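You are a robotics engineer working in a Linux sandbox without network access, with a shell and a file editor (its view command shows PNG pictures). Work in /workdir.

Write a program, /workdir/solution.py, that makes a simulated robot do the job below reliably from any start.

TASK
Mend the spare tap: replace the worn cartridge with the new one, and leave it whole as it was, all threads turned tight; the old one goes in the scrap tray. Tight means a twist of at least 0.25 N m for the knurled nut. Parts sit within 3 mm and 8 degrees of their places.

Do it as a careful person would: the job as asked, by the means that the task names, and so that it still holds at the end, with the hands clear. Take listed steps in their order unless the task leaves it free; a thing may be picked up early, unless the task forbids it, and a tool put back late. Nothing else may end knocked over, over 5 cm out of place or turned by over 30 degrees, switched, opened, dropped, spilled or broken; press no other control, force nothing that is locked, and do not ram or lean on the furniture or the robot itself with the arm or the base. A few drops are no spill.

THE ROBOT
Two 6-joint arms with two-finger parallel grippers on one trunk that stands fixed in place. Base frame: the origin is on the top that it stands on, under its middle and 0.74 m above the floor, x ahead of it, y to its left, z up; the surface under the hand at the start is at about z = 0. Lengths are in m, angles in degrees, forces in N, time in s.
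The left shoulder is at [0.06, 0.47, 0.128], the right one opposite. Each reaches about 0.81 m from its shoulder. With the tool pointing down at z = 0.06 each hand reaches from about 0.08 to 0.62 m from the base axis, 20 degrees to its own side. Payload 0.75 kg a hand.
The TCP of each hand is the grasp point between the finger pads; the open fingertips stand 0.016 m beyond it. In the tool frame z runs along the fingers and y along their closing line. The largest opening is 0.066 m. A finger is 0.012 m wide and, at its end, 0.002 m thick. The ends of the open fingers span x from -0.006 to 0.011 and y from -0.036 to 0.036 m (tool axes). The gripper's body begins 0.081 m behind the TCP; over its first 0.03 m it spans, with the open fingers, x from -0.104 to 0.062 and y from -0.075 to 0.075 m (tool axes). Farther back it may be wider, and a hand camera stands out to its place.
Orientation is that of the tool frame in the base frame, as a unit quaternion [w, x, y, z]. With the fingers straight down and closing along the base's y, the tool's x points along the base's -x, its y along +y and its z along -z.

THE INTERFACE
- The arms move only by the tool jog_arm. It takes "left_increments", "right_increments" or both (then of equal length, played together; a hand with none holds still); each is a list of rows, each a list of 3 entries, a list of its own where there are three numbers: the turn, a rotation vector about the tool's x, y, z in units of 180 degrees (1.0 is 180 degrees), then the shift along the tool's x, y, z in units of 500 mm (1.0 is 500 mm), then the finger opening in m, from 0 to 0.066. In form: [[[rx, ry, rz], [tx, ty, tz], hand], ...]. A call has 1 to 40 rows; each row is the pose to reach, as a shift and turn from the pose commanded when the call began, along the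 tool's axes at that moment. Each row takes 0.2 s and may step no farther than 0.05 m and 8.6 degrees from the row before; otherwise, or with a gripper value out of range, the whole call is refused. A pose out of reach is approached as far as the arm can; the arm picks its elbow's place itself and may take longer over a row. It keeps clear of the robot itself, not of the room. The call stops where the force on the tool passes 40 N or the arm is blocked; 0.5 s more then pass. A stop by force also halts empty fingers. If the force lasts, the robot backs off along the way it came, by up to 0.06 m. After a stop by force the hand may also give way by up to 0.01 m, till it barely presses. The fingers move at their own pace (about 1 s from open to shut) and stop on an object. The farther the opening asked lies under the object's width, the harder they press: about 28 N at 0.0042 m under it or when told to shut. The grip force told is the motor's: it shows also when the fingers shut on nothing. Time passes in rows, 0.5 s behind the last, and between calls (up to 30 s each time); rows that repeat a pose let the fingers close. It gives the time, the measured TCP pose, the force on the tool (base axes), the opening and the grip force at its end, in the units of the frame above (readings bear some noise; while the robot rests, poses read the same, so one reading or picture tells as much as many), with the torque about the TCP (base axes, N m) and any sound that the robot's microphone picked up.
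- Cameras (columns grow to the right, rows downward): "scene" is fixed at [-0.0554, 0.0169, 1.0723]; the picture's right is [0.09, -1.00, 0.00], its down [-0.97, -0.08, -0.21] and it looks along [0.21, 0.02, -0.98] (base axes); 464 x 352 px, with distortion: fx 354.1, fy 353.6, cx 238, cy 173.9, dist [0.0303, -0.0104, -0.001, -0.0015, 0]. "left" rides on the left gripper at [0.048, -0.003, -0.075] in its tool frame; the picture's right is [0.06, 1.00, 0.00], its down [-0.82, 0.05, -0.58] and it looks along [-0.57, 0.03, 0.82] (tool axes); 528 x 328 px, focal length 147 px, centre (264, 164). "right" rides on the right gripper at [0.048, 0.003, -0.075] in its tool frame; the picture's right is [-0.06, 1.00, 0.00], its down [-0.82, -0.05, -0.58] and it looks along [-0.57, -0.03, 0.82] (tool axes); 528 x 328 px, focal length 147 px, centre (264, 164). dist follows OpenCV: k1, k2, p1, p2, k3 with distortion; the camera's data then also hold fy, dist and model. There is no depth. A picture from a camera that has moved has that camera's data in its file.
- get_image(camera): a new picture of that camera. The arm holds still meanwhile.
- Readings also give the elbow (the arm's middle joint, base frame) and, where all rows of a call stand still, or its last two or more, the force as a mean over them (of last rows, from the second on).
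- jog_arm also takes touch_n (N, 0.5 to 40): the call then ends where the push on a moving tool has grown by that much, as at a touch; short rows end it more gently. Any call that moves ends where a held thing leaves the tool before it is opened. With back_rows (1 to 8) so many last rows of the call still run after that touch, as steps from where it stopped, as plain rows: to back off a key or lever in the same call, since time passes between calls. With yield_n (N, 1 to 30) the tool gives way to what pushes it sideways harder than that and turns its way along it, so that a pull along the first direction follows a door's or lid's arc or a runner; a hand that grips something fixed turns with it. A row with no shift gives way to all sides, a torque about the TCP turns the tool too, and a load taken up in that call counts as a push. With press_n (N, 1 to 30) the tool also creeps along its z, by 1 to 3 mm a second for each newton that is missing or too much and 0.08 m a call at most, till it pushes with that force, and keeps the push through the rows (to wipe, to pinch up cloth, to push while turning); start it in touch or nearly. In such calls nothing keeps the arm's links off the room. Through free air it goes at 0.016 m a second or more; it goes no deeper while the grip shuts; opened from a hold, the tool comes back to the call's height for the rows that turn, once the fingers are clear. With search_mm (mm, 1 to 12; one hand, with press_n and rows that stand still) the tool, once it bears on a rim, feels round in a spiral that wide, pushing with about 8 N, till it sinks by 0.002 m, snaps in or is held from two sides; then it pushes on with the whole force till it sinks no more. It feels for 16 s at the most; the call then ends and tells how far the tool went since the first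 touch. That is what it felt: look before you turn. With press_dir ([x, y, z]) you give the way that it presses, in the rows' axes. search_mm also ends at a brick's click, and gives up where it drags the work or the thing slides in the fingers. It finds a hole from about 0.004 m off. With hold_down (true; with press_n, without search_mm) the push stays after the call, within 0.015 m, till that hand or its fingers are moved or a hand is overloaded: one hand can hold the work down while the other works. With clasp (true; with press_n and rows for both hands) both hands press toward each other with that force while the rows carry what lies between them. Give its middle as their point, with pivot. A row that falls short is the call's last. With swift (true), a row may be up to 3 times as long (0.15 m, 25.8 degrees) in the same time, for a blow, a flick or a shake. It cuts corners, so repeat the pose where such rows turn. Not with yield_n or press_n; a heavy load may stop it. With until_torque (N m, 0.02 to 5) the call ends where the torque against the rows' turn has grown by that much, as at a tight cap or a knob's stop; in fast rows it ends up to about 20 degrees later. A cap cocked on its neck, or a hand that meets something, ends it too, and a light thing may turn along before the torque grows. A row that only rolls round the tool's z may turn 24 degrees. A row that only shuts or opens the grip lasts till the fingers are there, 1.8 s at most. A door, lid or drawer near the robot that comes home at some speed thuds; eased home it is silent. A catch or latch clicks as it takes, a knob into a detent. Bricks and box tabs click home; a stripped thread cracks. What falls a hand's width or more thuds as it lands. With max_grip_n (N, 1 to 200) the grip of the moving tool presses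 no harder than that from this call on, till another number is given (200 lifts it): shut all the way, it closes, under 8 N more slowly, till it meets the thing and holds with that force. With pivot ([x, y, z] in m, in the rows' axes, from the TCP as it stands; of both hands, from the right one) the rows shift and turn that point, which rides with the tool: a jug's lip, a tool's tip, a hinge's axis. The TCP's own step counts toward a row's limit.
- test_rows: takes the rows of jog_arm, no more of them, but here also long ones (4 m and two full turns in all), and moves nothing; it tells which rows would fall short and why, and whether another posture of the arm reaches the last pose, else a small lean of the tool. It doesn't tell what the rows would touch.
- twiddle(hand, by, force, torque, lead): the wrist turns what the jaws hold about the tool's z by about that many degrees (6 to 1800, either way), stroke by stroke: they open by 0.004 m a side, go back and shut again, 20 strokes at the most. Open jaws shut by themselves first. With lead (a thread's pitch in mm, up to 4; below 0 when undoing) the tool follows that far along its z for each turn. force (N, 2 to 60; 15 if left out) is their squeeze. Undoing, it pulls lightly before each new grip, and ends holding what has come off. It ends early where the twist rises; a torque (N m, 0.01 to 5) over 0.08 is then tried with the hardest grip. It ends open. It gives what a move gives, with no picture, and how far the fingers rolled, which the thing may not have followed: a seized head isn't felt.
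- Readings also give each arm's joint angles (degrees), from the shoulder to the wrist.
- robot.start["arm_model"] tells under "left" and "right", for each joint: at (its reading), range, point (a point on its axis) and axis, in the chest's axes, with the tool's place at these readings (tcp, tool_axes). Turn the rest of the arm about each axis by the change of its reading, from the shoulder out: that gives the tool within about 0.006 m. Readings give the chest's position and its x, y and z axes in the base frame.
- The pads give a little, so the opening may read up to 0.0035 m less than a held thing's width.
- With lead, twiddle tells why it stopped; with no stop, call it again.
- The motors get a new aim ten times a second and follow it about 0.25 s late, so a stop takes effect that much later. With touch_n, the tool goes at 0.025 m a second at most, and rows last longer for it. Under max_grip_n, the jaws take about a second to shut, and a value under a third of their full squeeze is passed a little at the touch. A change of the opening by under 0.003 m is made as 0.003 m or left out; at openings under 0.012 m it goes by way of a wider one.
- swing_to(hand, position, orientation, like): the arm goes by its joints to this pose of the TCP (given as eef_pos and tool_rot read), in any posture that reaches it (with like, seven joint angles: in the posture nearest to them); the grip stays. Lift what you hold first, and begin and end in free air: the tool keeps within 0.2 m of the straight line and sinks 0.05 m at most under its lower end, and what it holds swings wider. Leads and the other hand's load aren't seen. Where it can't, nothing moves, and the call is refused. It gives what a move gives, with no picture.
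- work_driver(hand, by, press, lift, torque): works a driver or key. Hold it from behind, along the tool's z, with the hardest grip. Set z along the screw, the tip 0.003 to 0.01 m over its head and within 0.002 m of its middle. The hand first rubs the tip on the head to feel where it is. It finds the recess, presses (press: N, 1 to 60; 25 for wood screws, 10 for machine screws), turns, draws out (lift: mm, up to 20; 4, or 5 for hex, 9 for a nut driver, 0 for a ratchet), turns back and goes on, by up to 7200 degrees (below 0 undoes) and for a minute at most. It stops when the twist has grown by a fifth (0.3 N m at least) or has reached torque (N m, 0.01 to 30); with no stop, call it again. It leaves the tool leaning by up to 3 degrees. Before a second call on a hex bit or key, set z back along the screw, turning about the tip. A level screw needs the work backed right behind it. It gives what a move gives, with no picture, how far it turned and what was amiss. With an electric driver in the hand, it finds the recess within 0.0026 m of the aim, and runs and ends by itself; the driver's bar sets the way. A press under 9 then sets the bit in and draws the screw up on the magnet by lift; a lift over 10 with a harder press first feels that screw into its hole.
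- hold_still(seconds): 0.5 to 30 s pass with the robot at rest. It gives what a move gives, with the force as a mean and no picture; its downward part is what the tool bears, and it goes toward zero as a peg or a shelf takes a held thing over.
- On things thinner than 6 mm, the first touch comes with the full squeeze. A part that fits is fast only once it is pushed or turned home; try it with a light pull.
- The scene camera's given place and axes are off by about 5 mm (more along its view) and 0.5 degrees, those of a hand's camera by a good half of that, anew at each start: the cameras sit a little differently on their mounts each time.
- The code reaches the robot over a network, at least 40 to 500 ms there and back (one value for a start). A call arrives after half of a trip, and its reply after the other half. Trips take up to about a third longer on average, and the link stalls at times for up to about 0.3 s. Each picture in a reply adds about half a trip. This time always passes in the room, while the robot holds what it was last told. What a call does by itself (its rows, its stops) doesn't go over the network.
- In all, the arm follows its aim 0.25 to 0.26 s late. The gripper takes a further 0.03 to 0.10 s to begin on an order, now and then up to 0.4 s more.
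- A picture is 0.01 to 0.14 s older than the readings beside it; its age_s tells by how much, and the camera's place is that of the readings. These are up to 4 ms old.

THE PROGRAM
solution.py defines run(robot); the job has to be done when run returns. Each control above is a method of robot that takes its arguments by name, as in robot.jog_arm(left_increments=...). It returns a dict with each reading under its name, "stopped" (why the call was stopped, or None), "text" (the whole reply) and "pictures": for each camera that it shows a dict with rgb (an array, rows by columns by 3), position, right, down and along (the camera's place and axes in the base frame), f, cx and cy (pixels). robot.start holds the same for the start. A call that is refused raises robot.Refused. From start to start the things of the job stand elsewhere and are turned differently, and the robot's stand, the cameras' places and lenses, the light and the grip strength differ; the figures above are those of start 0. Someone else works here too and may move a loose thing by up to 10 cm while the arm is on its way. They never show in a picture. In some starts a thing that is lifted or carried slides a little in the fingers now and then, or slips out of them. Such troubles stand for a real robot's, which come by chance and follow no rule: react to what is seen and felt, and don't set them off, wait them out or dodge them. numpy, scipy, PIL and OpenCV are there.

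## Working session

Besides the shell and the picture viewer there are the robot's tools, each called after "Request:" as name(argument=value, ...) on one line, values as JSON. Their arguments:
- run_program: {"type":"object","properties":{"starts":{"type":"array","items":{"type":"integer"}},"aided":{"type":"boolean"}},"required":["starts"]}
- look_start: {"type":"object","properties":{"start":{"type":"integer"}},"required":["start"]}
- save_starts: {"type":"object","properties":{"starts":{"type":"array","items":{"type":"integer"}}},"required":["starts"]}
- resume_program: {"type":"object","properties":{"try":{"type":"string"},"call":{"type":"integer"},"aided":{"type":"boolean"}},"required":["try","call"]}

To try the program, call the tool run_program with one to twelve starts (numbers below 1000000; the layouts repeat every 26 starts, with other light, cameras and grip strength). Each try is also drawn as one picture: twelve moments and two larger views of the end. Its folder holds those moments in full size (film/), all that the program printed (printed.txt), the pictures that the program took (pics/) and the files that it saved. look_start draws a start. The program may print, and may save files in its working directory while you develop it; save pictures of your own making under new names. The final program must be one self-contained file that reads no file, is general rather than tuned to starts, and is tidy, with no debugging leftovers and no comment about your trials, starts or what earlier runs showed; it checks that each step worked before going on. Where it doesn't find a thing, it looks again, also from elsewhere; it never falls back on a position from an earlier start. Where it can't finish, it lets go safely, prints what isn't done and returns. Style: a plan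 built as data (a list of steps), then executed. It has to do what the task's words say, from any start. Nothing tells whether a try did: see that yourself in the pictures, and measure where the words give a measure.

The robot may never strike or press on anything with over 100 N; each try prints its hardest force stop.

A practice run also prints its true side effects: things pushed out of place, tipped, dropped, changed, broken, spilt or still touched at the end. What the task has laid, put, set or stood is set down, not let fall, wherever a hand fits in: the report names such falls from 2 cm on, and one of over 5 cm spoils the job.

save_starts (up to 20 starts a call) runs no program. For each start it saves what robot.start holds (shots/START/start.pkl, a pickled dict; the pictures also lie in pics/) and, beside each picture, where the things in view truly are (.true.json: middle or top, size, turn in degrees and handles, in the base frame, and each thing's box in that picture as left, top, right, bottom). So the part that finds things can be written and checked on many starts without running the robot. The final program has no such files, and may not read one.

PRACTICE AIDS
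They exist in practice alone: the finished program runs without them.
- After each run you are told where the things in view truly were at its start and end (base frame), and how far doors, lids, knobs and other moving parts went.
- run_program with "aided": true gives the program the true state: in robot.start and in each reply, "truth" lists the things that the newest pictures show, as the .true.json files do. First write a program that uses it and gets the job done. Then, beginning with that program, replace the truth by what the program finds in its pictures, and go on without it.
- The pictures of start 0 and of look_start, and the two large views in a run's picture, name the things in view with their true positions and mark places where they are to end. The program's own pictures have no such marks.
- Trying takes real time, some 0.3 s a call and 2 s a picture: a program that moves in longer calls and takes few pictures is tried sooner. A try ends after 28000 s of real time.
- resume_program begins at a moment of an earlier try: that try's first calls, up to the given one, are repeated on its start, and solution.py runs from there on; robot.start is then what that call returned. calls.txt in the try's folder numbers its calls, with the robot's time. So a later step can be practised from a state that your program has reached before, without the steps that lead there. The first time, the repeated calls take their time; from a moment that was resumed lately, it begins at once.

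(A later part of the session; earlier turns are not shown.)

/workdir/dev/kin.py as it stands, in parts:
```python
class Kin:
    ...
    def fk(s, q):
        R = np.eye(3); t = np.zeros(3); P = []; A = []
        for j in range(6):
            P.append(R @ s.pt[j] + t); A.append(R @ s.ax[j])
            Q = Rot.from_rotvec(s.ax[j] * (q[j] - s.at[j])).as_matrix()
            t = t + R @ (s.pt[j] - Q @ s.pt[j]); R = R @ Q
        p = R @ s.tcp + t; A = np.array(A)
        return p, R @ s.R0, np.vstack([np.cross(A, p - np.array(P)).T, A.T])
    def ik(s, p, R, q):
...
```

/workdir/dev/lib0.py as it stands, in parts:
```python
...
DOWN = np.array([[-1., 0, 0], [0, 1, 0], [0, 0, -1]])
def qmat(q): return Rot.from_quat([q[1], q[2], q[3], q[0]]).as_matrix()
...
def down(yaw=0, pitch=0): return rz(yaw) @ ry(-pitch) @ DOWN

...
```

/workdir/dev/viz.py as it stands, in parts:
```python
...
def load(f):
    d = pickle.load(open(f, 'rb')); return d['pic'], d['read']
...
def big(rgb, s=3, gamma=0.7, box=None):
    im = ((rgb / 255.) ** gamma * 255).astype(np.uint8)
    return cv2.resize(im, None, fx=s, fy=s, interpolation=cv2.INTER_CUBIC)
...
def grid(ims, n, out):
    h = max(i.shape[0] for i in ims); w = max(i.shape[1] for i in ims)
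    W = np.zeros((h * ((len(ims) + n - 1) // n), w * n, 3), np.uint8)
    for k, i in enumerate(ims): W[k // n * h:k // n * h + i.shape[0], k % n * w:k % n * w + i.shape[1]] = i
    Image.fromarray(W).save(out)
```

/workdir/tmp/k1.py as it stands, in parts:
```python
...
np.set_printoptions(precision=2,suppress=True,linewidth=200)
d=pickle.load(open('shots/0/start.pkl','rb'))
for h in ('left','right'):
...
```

```bash
cd /workdir; cat > dev/arm.py <<'EOF'
class Arm:
    BAND = np.radians([.15, .8, .6, .2, .3, .2])
    def __init__(s, robot, h, model=None):
        s.r = robot; s.h = h; st = robot.start
        s.kin = Kin((model or st['arm_model'])[h], np.array([0, 0, .128]))
        s.lag = np.zeros(6); s.open = min(.066, st[h + '_width']); s.read(st)
    def read(s, r):
        h = s.h; s.last = r
        s.p = np.array(r[h + '_eef_pos']); s.R = qmat(r[h + '_tool_rot'])
        s.q = s.kin.ik(s.p, s.R, np.radians(np.array(r[h + '_joint angles'])[s.kin.keep]))
        s.width = r[h + '_width']; s.F = np.array(r[h + '_force'])
    def brief(s, tag=''):
        L = s.last; h = s.h
        e = Rot.from_matrix(s.R @ DOWN.T).as_euler('xyz', degrees=True)
        extra = [l for l in L['text'].split('\n') if not l.startswith(('left_', 'right_', 'chest', 'clock', 'right joints', 'left joints'))]
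        print(tag, 't=%.1f' % L['clock'], h[0], np.round(s.p * 1000, 1), np.round(e, 1), 'F', L[h + '_force'], 'T', L[h + '_ft_torque'], 'w', L[h + '_width'], 'g', L[h + '_grip_force'], extra or '')
    def go(s, p=None, R=None, w=None, step=.035, astep=6.5, hold=1, comp=1., **kw):
        p = s.p if p is None else np.asarray(p, float); R = s.R if R is None else R
        if w is not None: s.open = w
        rv = Rot.from_matrix(R @ s.R.T).as_rotvec()
        n = max(1, math.ceil(np.linalg.norm(p - s.p) / step), math.ceil(np.degrees(np.linalg.norm(rv)) / astep))
        q = s.q; lag = s.lag.copy(); p0, R0, _ = s.kin.fk(q + lag); rows = []; ref = q.copy()
        for i in range(1, n + 1):
            q = s.kin.ik(s.p + (p - s.p) * i / n, Rot.from_rotvec(rv * i / n).as_matrix() @ s.R, q)
            moved = np.abs(q - ref) > np.radians(.06)
            if comp: lag = np.where(moved, np.sign(q - ref) * s.BAND * comp, lag)
            ref = np.where(moved, q, ref)
            p1, R1, _ = s.kin.fk(q + lag)
            rows.append([list(Rot.from_matrix(R0.T @ R1).as_rotvec() / math.pi), list(R0.T @ (p1 - p0) / .5), s.open])
        rows += [rows[-1]] * hold
        r = s.r.jog_arm(**{s.h + '_increments': rows}, **kw)
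        s.read(r)
        s.lag = np.clip(q + lag - s.q, -s.BAND * 1.3, s.BAND * 1.3)
        return r
    def fine(s, p, R, tol=.0007, n=4, **kw):
        for _ in range(n):
            s.go(p, R, **kw)
            if np.linalg.norm((s.p - p) * [1, 1, .6]) < tol: break
    def grip(s, w, hold=0, **kw):
        s.open = w
        r = s.r.jog_arm(**{s.h + '_increments': [[[0, 0, 0], [0, 0, 0], w]] * (1 + hold)}, **kw); s.read(r); return r
    def pic(s, name, cam=None):
        r = s.r.get_image(camera=cam or s.h)
        P = r['pictures'][cam or s.h]
        d = {'pic': P, 'read': {k: v for k, v in {**s.last, **r}.items() if k not in ('pictures', 'arm_model')}}
        pickle.dump(d, open(name + '.pkl', 'wb'))
        Image.fromarray(P['rgb']).save(name + '.png')
        return r
def truth(r, *names):
    for t in r.get('truth', []):
        if not names or any(n in t['name'] for n in names): print('   TRUTH', {k: v for k, v in t.items() if k != 'box'})
np.set_printoptions(precision=2, suppress=True, linewidth=200)
EOF
cat > dev/e3.py <<'EOF'
def run(robot):
    a = Arm(robot, 'right')
    ax = np.array([0.252, -0.045, 0])
    R = down(-16)
    rng = np.random.default_rng(0)
    for k in range(6):
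        p = ax + [0, 0, .225] + rng.normal(size=3) * (0.008 if k < 3 else 0.002)
        for i in range(3):
            a.go(p, R); print(k, i, (a.p - p) * 1000, np.degrees(Rot.from_matrix(a.R @ R.T).as_rotvec()))
    a.fine(ax + [0, 0, .21], R); a.brief()
    a.fine(ax + [0, 0, .183], R); a.brief()
    a.pic('h0')
    a.grip(0.0, hold=1); a.brief('grip')
    r = a.pic('h1'); truth(r, 'handle', 'tap', 'dome')
    for k in range(6):
        a.go(a.p + [0, 0, .005], R, step=.002); a.brief('pull')
    r = a.pic('h2'); truth(r, 'handle', 'tap', 'dome')
    a.go(a.p + [0, 0, .03], R); a.brief('pull')
    r = a.pic('h3'); truth(r)
EOF
cat dev/lib0.py dev/kin.py dev/arm.py dev/e3.py > solution.py
```

```text
(no output)
```

Request:
run_program(starts=[0], aided=true)

```text
start 0: the program ran to its end; ended at 45 s after 35 calls; force stops 0; side effects: mixer lever is still touched; picture: runs/006_start0/film.png
truly, at the start (base frame, m): spare tap middle [0.225, -0.034, 0.067], turned -106.0 degrees; new cartridge middle [0.124, 0.138, 0.041], turned -79.0 degrees; mixer handle middle [0.224, -0.034, 0.177], turned -106.0 degrees; dome cover middle [0.254, -0.043, 0.139], turned -106.0 degrees; scrap tray top [0.131, -0.227, 0.004], turned -89.0 degrees; scrap tray middle [0.131, -0.227, 0.013], turned -89.0 degrees; leaflet middle [0.457, 0.027, 0.133], turned -86.0 degrees; parts tray middle [0.157, 0.206, 0.006], turned -79.0 degrees
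truly, at the end (base frame, m): spare tap middle [0.225, -0.034, 0.067], turned -106.0 degrees; new cartridge middle [0.124, 0.138, 0.041], turned -79.0 degrees; mixer handle middle [0.222, -0.037, 0.24], turned -107.0 degrees; dome cover middle [0.254, -0.043, 0.139], turned -106.0 degrees; scrap tray top [0.131, -0.227, 0.004], turned -89.0 degrees; leaflet middle [0.457, 0.027, 0.133], turned -86.0 degrees; scrap tray middle [0.131, -0.227, 0.013], turned -89.0 degrees; parts tray middle [0.157, 0.206, 0.006], turned -79.0 degrees
4, -0.043, 0.139], 'size': [0.053, 0.053, 0.047], 'yaw': -106.0, 'tilt': 0, 'foot_top_z': [0.115, 0.162]}
pull t=33.8 r [251.7 -46.5 187.8] [  0.   -0.1 -16.1] F [0.4, 0.5, -3.1] T [0.07, -0.09, 0.0] w 0.0369 g 27.7 
pull t=35.5 r [251.6 -46.6 193.1] [  0.1   0.  -16.1] F [-0.4, 0.7, -4.3] T [0.08, -0.09, 0.01] w 0.0369 g 28.5 
pull t=37.1 r [251.5 -47.  197.6] [ -0.5   0.2 -16. ] F [-2.2, -4.9, -3.5] T [0.09, -0.05, 0.02] w 0.0369 g 28.1 
pull t=38.8 r [251.  -47.2 203. ] [ -0.3   0.2 -15.9] F [-0.3, 0.7, -2.0] T [0.13, -0.01, 0.01] w 0.0369 g 28.0 
pull t=40.5 r [250.7 -47.9 208.1] [ -0.4   0.2 -15.9] F [1.4, 0.8, -2.7] T [0.1, -0.02, 0.01] w 0.0369 g 28.1 
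pull t=42.1 r [250.  -48.7 215.5] [ -0.4   0.1 -15.9] F [-0.1, 0.3, -2.4] T [0.13, -0.03, 0.03] w 0.0369 g 27.8 
   TRUTH {'name': 'spare tap', 'centre': [0.225, -0.034, 0.067], 'size': [0.15, 0.179, 0.133], 'yaw': -106.0, 'tilt': 0, 'foot_top_z': [0.0, 0.133]}
   TRUTH {'name': 'mixer handle', 'centre': [0.222, -0.036, 0.21], 'size': [0.038, 0.099, 0.024], 'yaw': -107.0, 'tilt': 3, 'foot_top_z': [0.196, 0.225]}
   TRUTH {'name': 'dome cover', 'centre': [0.254, -0.043, 0.139], 'size': [0.053, 0.053, 0.047], 'yaw': -106.0, 'tilt': 0, 'foot_top_z': [0.115, 0.162]}
pull t=44.0 r [250.1 -49.9 245.3] [ -0.2  -0.3 -16.4] F [-2.4, -5.8, -3.8] T [0.07, -0.03, 0.03] w 0.0369 g 27.5 
   TRUTH {'name': 'spare tap', 'centre': [0.225, -0.034, 0.067], 'size': [0.15, 0.179, 0.133], 'yaw': -106.0, 'tilt': 0, 'foot_top_z': [0.0, 0.133]}
   TRUTH {'name': 'new cartridge', 'centre': [0.124, 0.138, 0.041], 'size': [0.03, 0.032, 0.074], 'yaw': -79.0, 'tilt': 0, 'foot_top_z': [0.004, 0.078]}
   TRUTH {'name': 'mixer handle', 'centre': [0.222, -0.037, 0.24], 'size': [0.038, 0.099, 0.024], 'yaw': -107.0, 'tilt': 3, 'foot_top_z': [0.225, 0.254]}
   TRUTH {'name': 'dome cover', 'centre': [0.254, -0.043, 0.139], 'size': [0.053, 0.053, 0.047], 'yaw': -106.0, 'tilt': 0, 'foot_top_z': [0.115, 0.162]}
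   TRUTH {'name': 'scrap tray', 'top': [0.131, -0.227, 0.004], 'size': [0.104, 0.124], 'yaw': -89.0}
   TRUTH {'name': 'leaflet', 'centre': [0.457, 0.027, 0.133], 'size': [0.42, 0.193, 0.265], 'yaw': -86.0, 'tilt': 0, 'foot_top_z': [0.0, 0.265]}
   TRUTH {'name': 'scrap tray', 'centre': [0.131, -0.227, 0.013], 'size': [0.11, 0.13, 0.025], 'yaw': -89.0, 'tilt': 0, 'foot_top_z': [0.0, 0.025]}
   TRUTH {'name': 'parts tray', 'centre': [0.157, 0.206, 0.006], 'size': [0.2, 0.17, 0.012], 'yaw': -79.0, 'tilt': 0, 'foot_top_z': [0.0, 0.012]}
```

```bash
cd /workdir/runs/006_start0; head -22 printed.txt; python3 -c "
import sys; sys.path.insert(0,'../../dev')
from viz import *
grid([big(load('h%d.pkl'%k)[0]['rgb'])[:700,400:1200] for k in range(4)],2,'../../tmp/a.png')
"
```

```text
0 0 [-0.11  0.76 -1.22] [-0.29 -0.42  0.26]
0 1 [-1.31 -0.04 -3.02] [-0.7  -0.02 -0.1 ]
0 2 [ 0.59  1.06 -0.72] [-0.02 -0.11  0.02]
1 0 [-0.14 -0.21 -3.09] [-0.31  0.27  0.02]
1 1 [ 0.46 -0.31  1.21] [-0.1   0.13  0.02]
1 2 [ 0.66  0.39 -0.89] [-0.11  0.02 -0.44]
2 0 [ 1.57  0.32 -2.97] [-0.44  0.18 -0.44]
2 1 [ 1.57  0.52 -2.87] [-0.34  0.05 -0.1 ]
2 2 [ 0.77  1.02 -2.87] [-0.34  0.05  0.26]
3 0 [-0.37  1.45  0.22] [0.02 0.11 0.26]
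3 1 [ 0.13 -0.95 -2.38] [-0.21  0.15  0.02]
3 2 [-0.07 -1.45 -2.18] [-0.45  0.06 -0.33]
4 0 [-0.65 -1.36 -0.41] [-0.11  0.02  0.13]
4 1 [-0.85 -0.26  0.29] [0.03 0.23 0.13]
4 2 [0.55 1.34 1.29] [ 0.21 -0.15 -0.33]
5 0 [ 0.96 -0.41 -0.47] [ 0.    0.   -0.44]
5 1 [ 0.36 -0.81  2.03] [-0.11  0.02  0.13]
5 2 [-0.14 -0.01  0.53] [-0.02 -0.11  0.26]
 t=24.2 r [251.6 -45.2 209.4] [ -0.1   0.1 -16. ] F [1.0, 1.2, 2.4] T [-0.09, 0.04, -0.01] w 0.066 g 0.2 
 t=29.2 r [251.9 -46.9 181.9] [ -0.2  -0.1 -16.2] F [2.1, 5.5, -0.3] T [0.08, 0.03, -0.02] w 0.066 g 0.0 
grip t=31.6 r [252.  -46.6 182.1] [  0.   -0.1 -16.1] F [3.2, 8.5, -0.5] T [-0.01, 0.01, -0.03] w 0.0369 g 28.3 
   TRUTH {'name': 'spare tap', 'centre': [0.225, -0.034, 0.067], 'size': [0.15, 0.179, 0.133], 'yaw': -106.0, 'tilt': 0, 'foot_top_z': [0.0, 0.133]}
```

View /workdir/tmp/a.png

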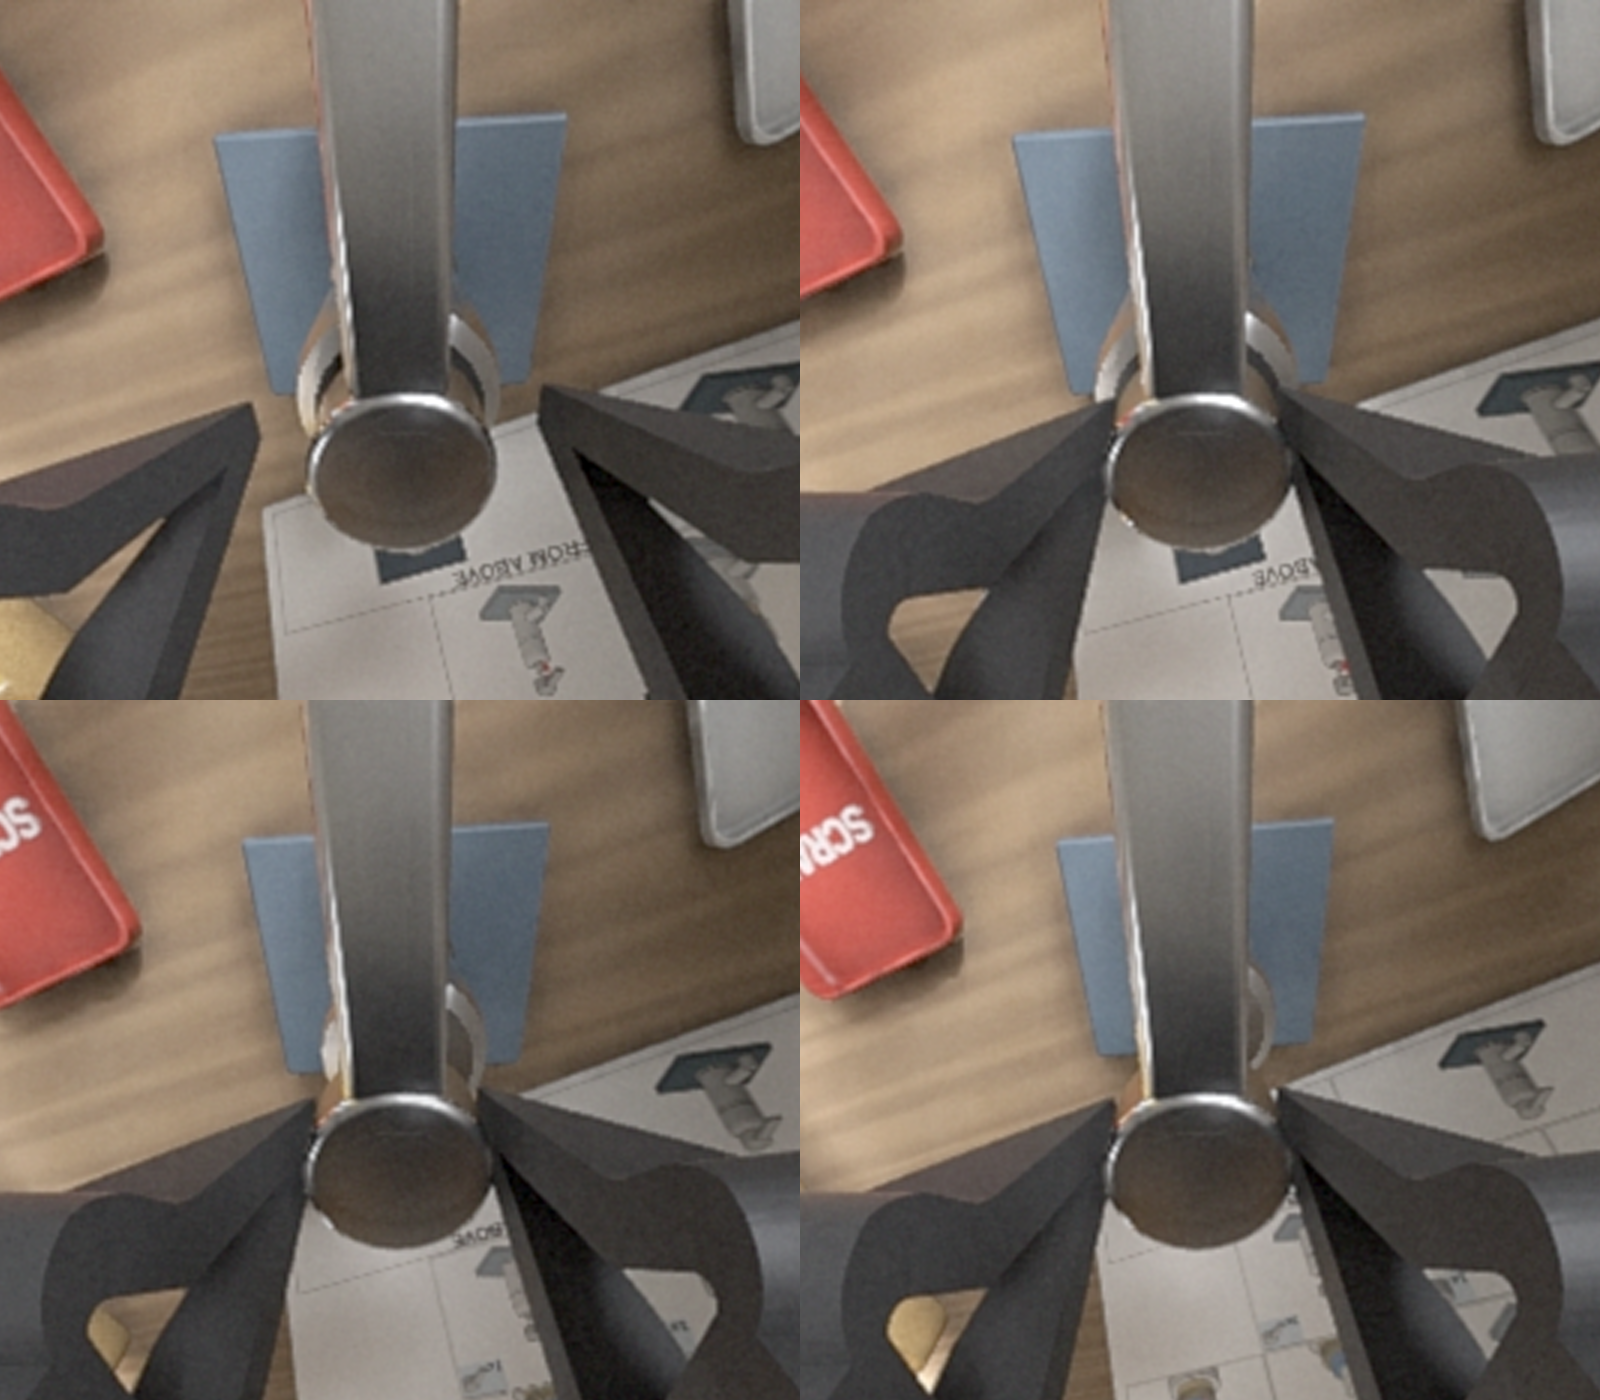

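```bash
cd /workdir; tail -3 runs/006_start0/calls.txt; python3 - <<'EOF'
import pickle
d=pickle.load(open('shots/0/start.pkl','rb'))
open('dev/model0.py','w').write('MODEL0 = '+repr(d['arm_model'])+'\n')
EOF
cat > dev/e4.py <<'EOF'
def run(robot):
    print(robot.start.keys())
    a = Arm(robot, 'right', MODEL0); a.open = 0.
    ax = np.array([0.252, -0.045, 0])
    R = down(-16)
    spot = np.array([.30, -.17, 0])
    a.go(spot + [0, 0, .245], R); a.go(spot + [0, 0, .04], R); a.brief()
    r = a.pic('a0'); truth(r, 'handle')
    a.go(spot + [0, 0, .0], R, step=.005, touch_n=5); a.brief('touch')
    r = a.pic('a1'); truth(r, 'handle')
    a.grip(.05); a.brief()
    r = a.pic('a2'); truth(r, 'handle')
    a.go(spot + [0, 0, .08], R, w=.066); r = a.pic('a3'); truth(r, 'handle')
    a.go(spot + [0, 0, .22], R)
    a.go(ax + [0, 0, .22], R); r = a.pic('a4'); truth(r)
    a.go(ax + [0, 0, .195], R); r = a.pic('a5')
    a.go(ax + [-.04, 0, .2], R); r = a.pic('a6')
    a.go(ax + [0, 0, .20], R); a.fine(ax + [0, 0, .18], R); a.go(ax + [0, 0, .15], R); a.brief()
    a.pic('a7')
    a.grip(0., hold=1); a.brief('grip')
    r = a.pic('a8'); truth(r, 'dome')
    for k in range(4):
        a.go(a.p + [0, 0, .004], R, step=.002); a.brief('pull')
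    r = a.pic('a9'); truth(r, 'dome', 'tap')
EOF
cat dev/lib0.py dev/kin.py dev/arm.py dev/model0.py dev/e4.py > solution.py
```

```text
33 42.4 s get_image
34 44.0 s jog_arm
35 44.3 s get_image
```

Request:
resume_program(try="006_start0", call=34, aided=true)

```text
start 0: the program crashed; ended at 54 s after 8 calls; force stops 0; side effects: none; picture: runs/007_start0/film.png
truly, at the start (base frame, m): spare tap middle [0.225, -0.034, 0.067], turned -106.0 degrees; new cartridge middle [0.124, 0.138, 0.041], turned -79.0 degrees; mixer handle middle [0.224, -0.034, 0.177], turned -106.0 degrees; dome cover middle [0.254, -0.043, 0.139], turned -106.0 degrees; scrap tray top [0.131, -0.227, 0.004], turned -89.0 degrees; scrap tray middle [0.131, -0.227, 0.013], turned -89.0 degrees; leaflet middle [0.457, 0.027, 0.133], turned -86.0 degrees; parts tray middle [0.157, 0.206, 0.006], turned -79.0 degrees
truly, at the end (base frame, m): spare tap middle [0.225, -0.034, 0.067], turned -106.0 degrees; new cartridge middle [0.124, 0.138, 0.041], turned -79.0 degrees; mixer handle middle [0.272, -0.157, 0.012], turned -104.0 degrees; dome cover middle [0.254, -0.043, 0.139], turned -106.0 degrees; worn cartridge middle [0.253, -0.042, 0.144], turned -106.0 degrees; scrap tray top [0.131, -0.227, 0.004], turned -89.0 degrees; scrap tray middle [0.131, -0.227, 0.013], turned -89.0 degrees; leaflet middle [0.457, 0.027, 0.133], turned -86.0 degrees; napkin middle [0.373, -0.533, 0.027], its own corners [[0.411, -0.531, 0.006], [0.45, -0.594, 0.025], [0.287, -0.662, 0.007], [0.294, -0.414, 0.044]], 36% lying open; linen basket middle [0.37, -0.555, 0.033], turned -90.0 degrees; parts tray middle [0.157, 0.206, 0.006], turned -79.0 degrees
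dict_keys(['stopped', 'text', 'clock', 'left_eef_pos', 'left_tool_rot', 'left_force', 'left_ft_torque', 'left_width', 'left_grip_force', 'left_joint angles', 'left_elbow', 'right_eef_pos', 'right_tool_rot', 'right_force', 'right_ft_torque', 'right_width', 'right_grip_force', 'right_joint angles', 'right_elbow', "right joints allow a turn about the tool's z of", 'chest position', 'chest axes', 'truth', 'pictures', 'arm_model'])
 t=48.1 r [ 299.2 -168.9   36.7] [ -0.    0.2 -15.6] F [0.3, 0.8, 0.9] T [-0.1, 0.05, -0.01] w 0.0369 g 28.4 
   TRUTH {'name': 'mixer handle', 'centre': [0.271, -0.158, 0.031], 'size': [0.038, 0.099, 0.024], 'yaw': -104.0, 'tilt': 2, 'foot_top_z': [0.017, 0.045]}
touch t=50.8 r [ 299.4 -168.3   17.3] [ -0.3   0.3 -15.4] F [-2.1, -2.4, -0.9] T [0.09, -0.08, -0.01] w 0.0369 g 28.0 ["stopped in row 6 (right hand): the force on the tool changed by as much as was asked; the commanded pose now lies on the row's line, as far along as the tool got"]
   TRUTH {'name': 'mixer handle', 'centre': [0.272, -0.157, 0.012], 'size': [0.038, 0.099, 0.024], 'yaw': -104.0, 'tilt': 2, 'foot_top_z': [-0.002, 0.026]}
 t=52.6 r [ 299.4 -170.6   17.5] [ -0.8   0.5 -15.2] F [-0.9, -3.1, 4.1] T [0.06, 0.07, 0.03] w 0.0491 g 0.1 
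   TRUTH {'name': 'mixer handle', 'centre': [0.272, -0.157, 0.012], 'size': [0.038, 0.099, 0.024], 'yaw': -104.0, 'tilt': 0, 'foot_top_z': [0.0, 0.024]}
Traceback (most recent call last):
  File "solution.py", line 138, in run
    a.go(spot + [0, 0, .08], R, w=.066); r = a.pic('a3'); truth(r, 'handle')
    ~~~~^^^^^^^^^^^^^^^^^^^^^^^^^^^^^^^
  File "solution.py", line 103, in go
    r = s.r.jog_arm(**{s.h + '_increments': rows}, **kw)
Refused: row 1 steps farther than a row can; nothing moved
```

```bash
cd /workdir; cat runs/007_start0/calls.txt | tail -9; sed -i 's/step=.035, astep=6.5/step=.028, astep=6/' dev/arm.py
cat > dev/e4.py <<'EOF'
def run(robot):
    a = Arm(robot, 'right', MODEL0)
    ax = np.array([0.252, -0.045, 0])
    R = down(-16)
    spot = np.array([.30, -.17, 0])
    a.go(spot + [0, 0, .08], R, w=.066); r = a.pic('a3'); truth(r, 'handle')
    a.go(spot + [0, 0, .22], R)
    a.go(ax + [0, 0, .22], R); r = a.pic('a4'); truth(r)
    a.go(ax + [0, 0, .195], R); r = a.pic('a5')
    a.go(ax + [-.04, 0, .2], R); r = a.pic('a6')
    a.go(ax + [0, 0, .20], R); a.fine(ax + [0, 0, .18], R); a.go(ax + [0, 0, .15], R); a.brief()
    a.pic('a7')
    a.grip(0., hold=1); a.brief('grip')
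    r = a.pic('a8'); truth(r, 'dome')
    for k in range(4):
        a.go(a.p + [0, 0, .004], R, step=.002); a.brief('pull')
    r = a.pic('a9'); truth(r, 'dome', 'tap')
EOF
cat dev/lib0.py dev/kin.py dev/arm.py dev/model0.py dev/e4.py > solution.py
```

```text
33 42.4 s get_image
34 44.0 s jog_arm
35 45.8 s jog_arm
36 48.1 s jog_arm
37 48.4 s get_image
38 50.8 s jog_arm
39 51.1 s get_image
40 52.6 s jog_arm
41 52.9 s get_image
```

Request:
resume_program(try="007_start0", call=40, aided=true)

```text
start 0: the program ran to its end; ended at 82 s after 23 calls; force stops 0; side effects: mixer dome is still touched; picture: runs/008_start0/film.png
truly, at the start (base frame, m): spare tap middle [0.225, -0.034, 0.067], turned -106.0 degrees; new cartridge middle [0.124, 0.138, 0.041], turned -79.0 degrees; mixer handle middle [0.224, -0.034, 0.177], turned -106.0 degrees; dome cover middle [0.254, -0.043, 0.139], turned -106.0 degrees; scrap tray top [0.131, -0.227, 0.004], turned -89.0 degrees; scrap tray middle [0.131, -0.227, 0.013], turned -89.0 degrees; leaflet middle [0.457, 0.027, 0.133], turned -86.0 degrees; parts tray middle [0.157, 0.206, 0.006], turned -79.0 degrees
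truly, at the end (base frame, m): spare tap middle [0.225, -0.034, 0.067], turned -106.0 degrees; new cartridge middle [0.124, 0.138, 0.041], turned -79.0 degrees; limiter ring middle [0.254, -0.043, 0.152], turned -106.0 degrees; mixer handle middle [0.272, -0.157, 0.012], turned -104.0 degrees; knurled nut middle [0.254, -0.043, 0.135], turned -106.0 degrees; dome cover middle [0.254, -0.042, 0.152], turned -106.0 degrees; worn cartridge middle [0.253, -0.042, 0.144], turned -106.0 degrees; scrap tray top [0.131, -0.227, 0.004], turned -89.0 degrees; leaflet middle [0.457, 0.027, 0.133], turned -86.0 degrees; scrap tray middle [0.131, -0.227, 0.013], turned -89.0 degrees; parts tray middle [0.157, 0.206, 0.006], turned -79.0 degrees
33], 'yaw': -106.0, 'tilt': 0, 'foot_top_z': [0.0, 0.133]}
   TRUTH {'name': 'new cartridge', 'centre': [0.124, 0.138, 0.041], 'size': [0.03, 0.032, 0.074], 'yaw': -79.0, 'tilt': 0, 'foot_top_z': [0.004, 0.078]}
   TRUTH {'name': 'limiter ring', 'centre': [0.254, -0.043, 0.152], 'size': [0.028, 0.028, 0.008], 'yaw': -106.0, 'tilt': 0, 'foot_top_z': [0.148, 0.156]}
   TRUTH {'name': 'mixer handle', 'centre': [0.272, -0.157, 0.012], 'size': [0.038, 0.099, 0.024], 'yaw': -104.0, 'tilt': 0, 'foot_top_z': [0.0, 0.024]}
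   TRUTH {'name': 'dome cover', 'centre': [0.254, -0.043, 0.139], 'size': [0.053, 0.053, 0.047], 'yaw': -106.0, 'tilt': 0, 'foot_top_z': [0.115, 0.162]}
   TRUTH {'name': 'worn cartridge', 'centre': [0.253, -0.042, 0.144], 'size': [0.03, 0.032, 0.074], 'yaw': -106.0, 'tilt': 0, 'foot_top_z': [0.107, 0.181]}
   TRUTH {'name': 'scrap tray', 'top': [0.131, -0.227, 0.004], 'size': [0.104, 0.124], 'yaw': -89.0}
   TRUTH {'name': 'leaflet', 'centre': [0.457, 0.027, 0.133], 'size': [0.42, 0.193, 0.265], 'yaw': -86.0, 'tilt': 0, 'foot_top_z': [0.0, 0.265]}
   TRUTH {'name': 'scrap tray', 'centre': [0.131, -0.227, 0.013], 'size': [0.11, 0.13, 0.025], 'yaw': -89.0, 'tilt': 0, 'foot_top_z': [0.0, 0.025]}
   TRUTH {'name': 'parts tray', 'centre': [0.157, 0.206, 0.006], 'size': [0.2, 0.17, 0.012], 'yaw': -79.0, 'tilt': 0, 'foot_top_z': [0.0, 0.012]}
 t=71.3 r [251.6 -44.8 147.3] [  0.1   0.  -15.7] F [0.8, 1.9, 1.1] T [-0.09, 0.08, 0.0] w 0.0658 g 0.1 
grip t=73.9 r [251.7 -46.1 146.1] [ -0.4  -0.2 -16.3] F [-1.2, -3.6, 5.7] T [0.04, 0.1, -0.05] w 0.052 g 27.9 
   TRUTH {'name': 'dome cover', 'centre': [0.254, -0.043, 0.139], 'size': [0.053, 0.053, 0.047], 'yaw': -106.0, 'tilt': 0, 'foot_top_z': [0.115, 0.162]}
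pull t=76.1 r [252.1 -45.  150.2] [  0.3   0.2 -15.6] F [0.7, 2.6, -1.8] T [-0.1, 0.02, -0.03] w 0.052 g 27.7 ['heard: pop']
pull t=77.8 r [252.2 -45.2 153.1] [ -0.    0.1 -15.6] F [-2.6, -5.6, -1.6] T [0.03, -0.05, 0.0] w 0.052 g 28.0 
pull t=79.4 r [252.3 -45.3 156.3] [  0.1   0.1 -16.1] F [1.1, 0.2, -2.9] T [0.06, -0.02, 0.02] w 0.052 g 28.2 
pull t=81.0 r [252.  -45.4 159. ] [  0.1   0.1 -16.2] F [1.2, 0.7, -2.0] T [0.08, -0.02, -0.01] w 0.052 g 27.6 
   TRUTH {'name': 'spare tap', 'centre': [0.225, -0.034, 0.067], 'size': [0.15, 0.179, 0.133], 'yaw': -106.0, 'tilt': 0, 'foot_top_z': [0.0, 0.133]}
   TRUTH {'name': 'dome cover', 'centre': [0.254, -0.042, 0.152], 'size': [0.053, 0.053, 0.047], 'yaw': -106.0, 'tilt': 1, 'foot_top_z': [0.128, 0.176]}
```

```bash
cd /workdir/runs/008_start0; tail -2 calls.txt; python3 -c "
import sys; sys.path.insert(0,'../../dev')
from viz import *
grid([big(load('a%d.pkl'%k)[0]['rgb'])[:600,530:1060] for k in (3,4,5,6,7,9)],3,'../../tmp/a.png')
"
cd /workdir; cat > dev/e5.py <<'EOF'
def run(robot):
    a = Arm(robot, 'right', MODEL0); a.open = 0.
    ax = np.array([0.252, -0.045, 0])
    R = down(-16)
    spot = np.array([.30, -.25, 0])
    a.go(ax + [0, 0, .23], R, step=.008); a.brief(); r = a.pic('b0'); truth(r, 'dome', 'ring', 'nut')
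    a.go(spot + [0, 0, .23], R); a.go(spot + [0, 0, .05], R); a.brief()
    a.go(spot + [0, 0, .02], R, step=.005, touch_n=5); a.brief('touch')
    a.grip(.066); r = a.pic('b1'); truth(r, 'dome')
    a.go(spot + [0, 0, .09], R); r = a.pic('b2'); truth(r, 'dome')
    a.go(spot + [0, 0, .22], R)
    a.go(ax + [0, 0, .21], R); r = a.pic('b3'); truth(r, 'ring', 'nut', 'worn')
    a.go(ax + [0, 0, .185], R); r = a.pic('b4')
    a.fine(ax + [0, 0, .166], R); a.brief(); r = a.pic('b5')
    a.grip(0., hold=1); a.brief('grip')
    r = a.pic('b6'); truth(r, 'ring', 'nut', 'worn')
    for k in range(4):
        a.go(a.p + [0, 0, .004], R, step=.002); a.brief('pull')
    r = a.pic('b7'); truth(r, 'ring', 'nut', 'worn')
EOF
cat dev/lib0.py dev/kin.py dev/arm.py dev/model0.py dev/e5.py > solution.py
```

```text
62 81.0 s jog_arm
63 81.4 s get_image
```

View /workdir/tmp/a.png

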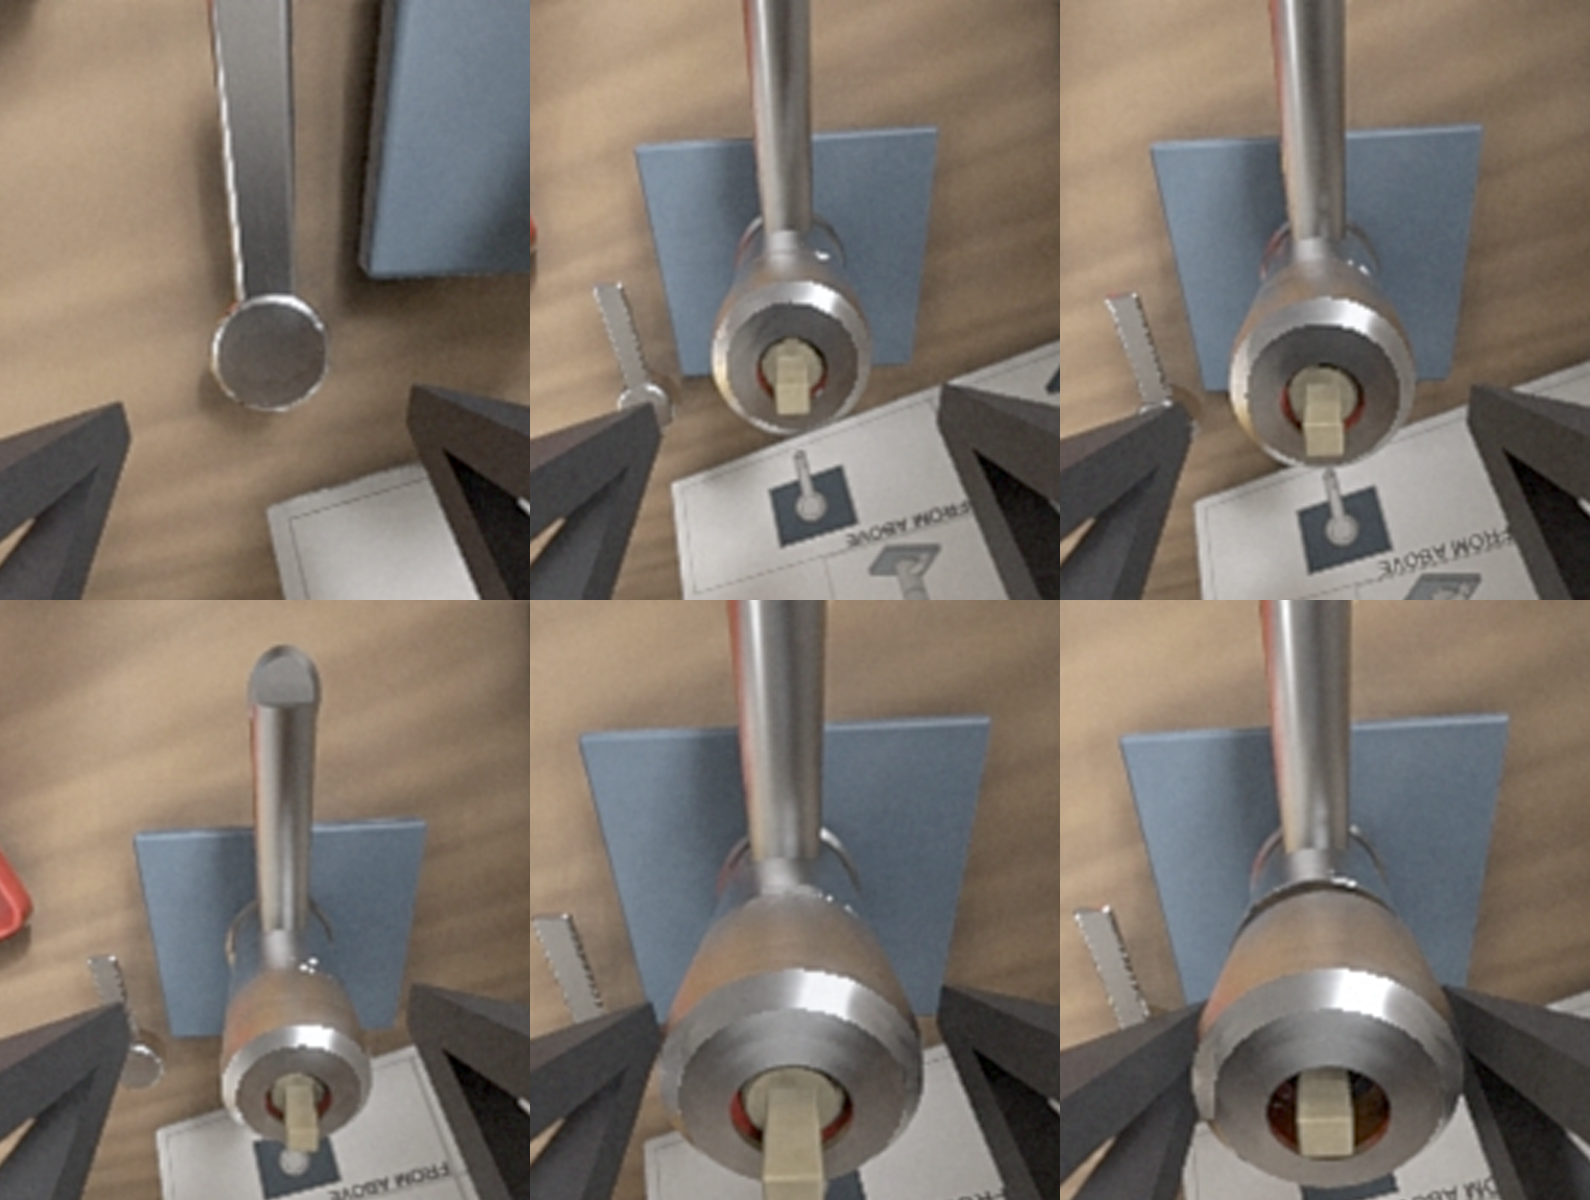

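Request:
resume_program(try="008_start0", call=62, aided=true)

```text
start 0: the program ran to its end; ended at 119 s after 26 calls; force stops 0; side effects: mixer ring is still touched; picture: runs/009_start0/film.png
truly, at the start (base frame, m): spare tap middle [0.225, -0.034, 0.067], turned -106.0 degrees; new cartridge middle [0.124, 0.138, 0.041], turned -79.0 degrees; mixer handle middle [0.224, -0.034, 0.177], turned -106.0 degrees; dome cover middle [0.254, -0.043, 0.139], turned -106.0 degrees; scrap tray top [0.131, -0.227, 0.004], turned -89.0 degrees; scrap tray middle [0.131, -0.227, 0.013], turned -89.0 degrees; leaflet middle [0.457, 0.027, 0.133], turned -86.0 degrees; parts tray middle [0.157, 0.206, 0.006], turned -79.0 degrees
truly, at the end (base frame, m): spare tap middle [0.225, -0.034, 0.067], turned -106.0 degrees; new cartridge middle [0.124, 0.138, 0.041], turned -79.0 degrees; limiter ring middle [0.255, -0.042, 0.175], turned -108.0 degrees; mixer handle middle [0.272, -0.157, 0.012], turned -104.0 degrees; knurled nut middle [0.254, -0.043, 0.135], turned -106.0 degrees; dome cover middle [0.304, -0.246, 0.024], turned -105.0 degrees; worn cartridge middle [0.253, -0.042, 0.144], turned -106.0 degrees; scrap tray top [0.131, -0.227, 0.004], turned -89.0 degrees; leaflet middle [0.457, 0.027, 0.133], turned -86.0 degrees; scrap tray middle [0.131, -0.227, 0.013], turned -89.0 degrees; parts tray middle [0.157, 0.206, 0.006], turned -79.0 degrees
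rce on the tool changed by as much as was asked; the commanded pose now lies on the row's line, as far along as the tool got"]
   TRUTH {'name': 'dome cover', 'centre': [0.304, -0.246, 0.024], 'size': [0.053, 0.053, 0.047], 'yaw': -105.0, 'tilt': 0, 'foot_top_z': [0.0, 0.047]}
   TRUTH {'name': 'dome cover', 'centre': [0.304, -0.246, 0.024], 'size': [0.053, 0.053, 0.047], 'yaw': -105.0, 'tilt': 0, 'foot_top_z': [0.0, 0.047]}
   TRUTH {'name': 'limiter ring', 'centre': [0.254, -0.043, 0.152], 'size': [0.028, 0.028, 0.008], 'yaw': -106.0, 'tilt': 0, 'foot_top_z': [0.148, 0.156]}
   TRUTH {'name': 'knurled nut', 'centre': [0.254, -0.043, 0.135], 'size': [0.046, 0.046, 0.025], 'yaw': -106.0, 'tilt': 0, 'foot_top_z': [0.123, 0.148]}
   TRUTH {'name': 'worn cartridge', 'centre': [0.253, -0.042, 0.144], 'size': [0.03, 0.032, 0.074], 'yaw': -106.0, 'tilt': 0, 'foot_top_z': [0.107, 0.181]}
 t=108.7 r [250.6 -44.3 167. ] [  0.1  -0.1 -16.1] F [-2.7, -4.7, -1.5] T [-0.09, 0.01, 0.0] w 0.066 g 0.2 
grip t=111.1 r [249.4 -44.8 167. ] [ -0.1   0.2 -16.2] F [-3.3, -8.1, 0.6] T [0.0, -0.03, -0.01] w 0.027 g 28.1 
   TRUTH {'name': 'limiter ring', 'centre': [0.254, -0.042, 0.152], 'size': [0.028, 0.028, 0.008], 'yaw': -108.0, 'tilt': 0, 'foot_top_z': [0.148, 0.156]}
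   TRUTH {'name': 'knurled nut', 'centre': [0.254, -0.043, 0.135], 'size': [0.046, 0.046, 0.025], 'yaw': -106.0, 'tilt': 0, 'foot_top_z': [0.123, 0.148]}
   TRUTH {'name': 'worn cartridge', 'centre': [0.253, -0.042, 0.144], 'size': [0.03, 0.032, 0.074], 'yaw': -106.0, 'tilt': 0, 'foot_top_z': [0.107, 0.181]}
pull t=113.4 r [249.6 -45.  172.5] [ -0.1  -0.2 -15.9] F [0.5, -1.1, -2.8] T [0.06, 0.01, 0.01] w 0.027 g 28.2 
pull t=115.1 r [249.9 -45.  179. ] [  0.4  -0.1 -15.7] F [-0.6, -0.2, -2.7] T [0.04, -0.09, 0.02] w 0.027 g 28.6 
pull t=116.7 r [249.8 -44.6 184.7] [  0.4  -0.1 -16. ] F [-2.2, -5.1, -2.5] T [0.09, -0.07, 0.04] w 0.027 g 28.0 
pull t=118.3 r [250.1 -44.4 189.8] [  0.4  -0.1 -16. ] F [-2.5, -4.3, -2.7] T [0.08, -0.08, -0.01] w 0.027 g 28.0 
   TRUTH {'name': 'limiter ring', 'centre': [0.255, -0.042, 0.175], 'size': [0.028, 0.028, 0.008], 'yaw': -108.0, 'tilt': 0, 'foot_top_z': [0.171, 0.179]}
   TRUTH {'name': 'knurled nut', 'centre': [0.254, -0.043, 0.135], 'size': [0.046, 0.046, 0.025], 'yaw': -106.0, 'tilt': 0, 'foot_top_z': [0.123, 0.148]}
   TRUTH {'name': 'worn cartridge', 'centre': [0.253, -0.042, 0.144], 'size': [0.03, 0.032, 0.074], 'yaw': -106.0, 'tilt': 0, 'foot_top_z': [0.107, 0.181]}
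```

```bash
cd /workdir/runs/009_start0; tail -2 calls.txt; python3 -c "
import sys; sys.path.insert(0,'../../dev')
from viz import *
grid([big(load('b%d.pkl'%k)[0]['rgb'])[:600,530:1060] for k in (0,2,3,5,6,7)],3,'../../tmp/a.png')
"
cd /workdir; cat > dev/e6.py <<'EOF'
def run(robot):
    a = Arm(robot, 'right', MODEL0); a.open = 0.
    ax = np.array([0.2505, -0.0445, 0])
    R = down(-16)
    spot = np.array([.235, -.29, 0])
    a.go(ax + [0, 0, .22], R, step=.008); a.brief(); r = a.pic('c0'); truth(r, 'ring', 'nut')
    a.go(spot + [0, 0, .22], R); a.go(spot + [0, 0, .04], R); a.brief()
    a.go(spot + [0, 0, .005], R, step=.005, touch_n=5); a.brief('touch')
    a.grip(.05); r = a.pic('c1'); truth(r, 'ring')
    a.go(spot + [0, 0, .06], R, w=.066); r = a.pic('c2'); truth(r, 'ring')
    a.go(spot + [0, 0, .22], R)
    a.go(ax + [0, 0, .21], R); r = a.pic('c3')
    a.fine(ax + [0, 0, .18], R); r = a.pic('c4')
    a.go(ax + [0, 0, .143], R); a.brief(); r = a.pic('c5')
    r = robot.twiddle(hand='right', by=-360, force=40, lead=-1.5); a.read(r); print(r['text'])
    r = a.pic('c6'); truth(r, 'tap', 'nut', 'worn')
EOF
cat dev/lib0.py dev/kin.py dev/arm.py dev/model0.py dev/e6.py > solution.py
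```

```text
87 118.3 s jog_arm
88 118.7 s get_image
```

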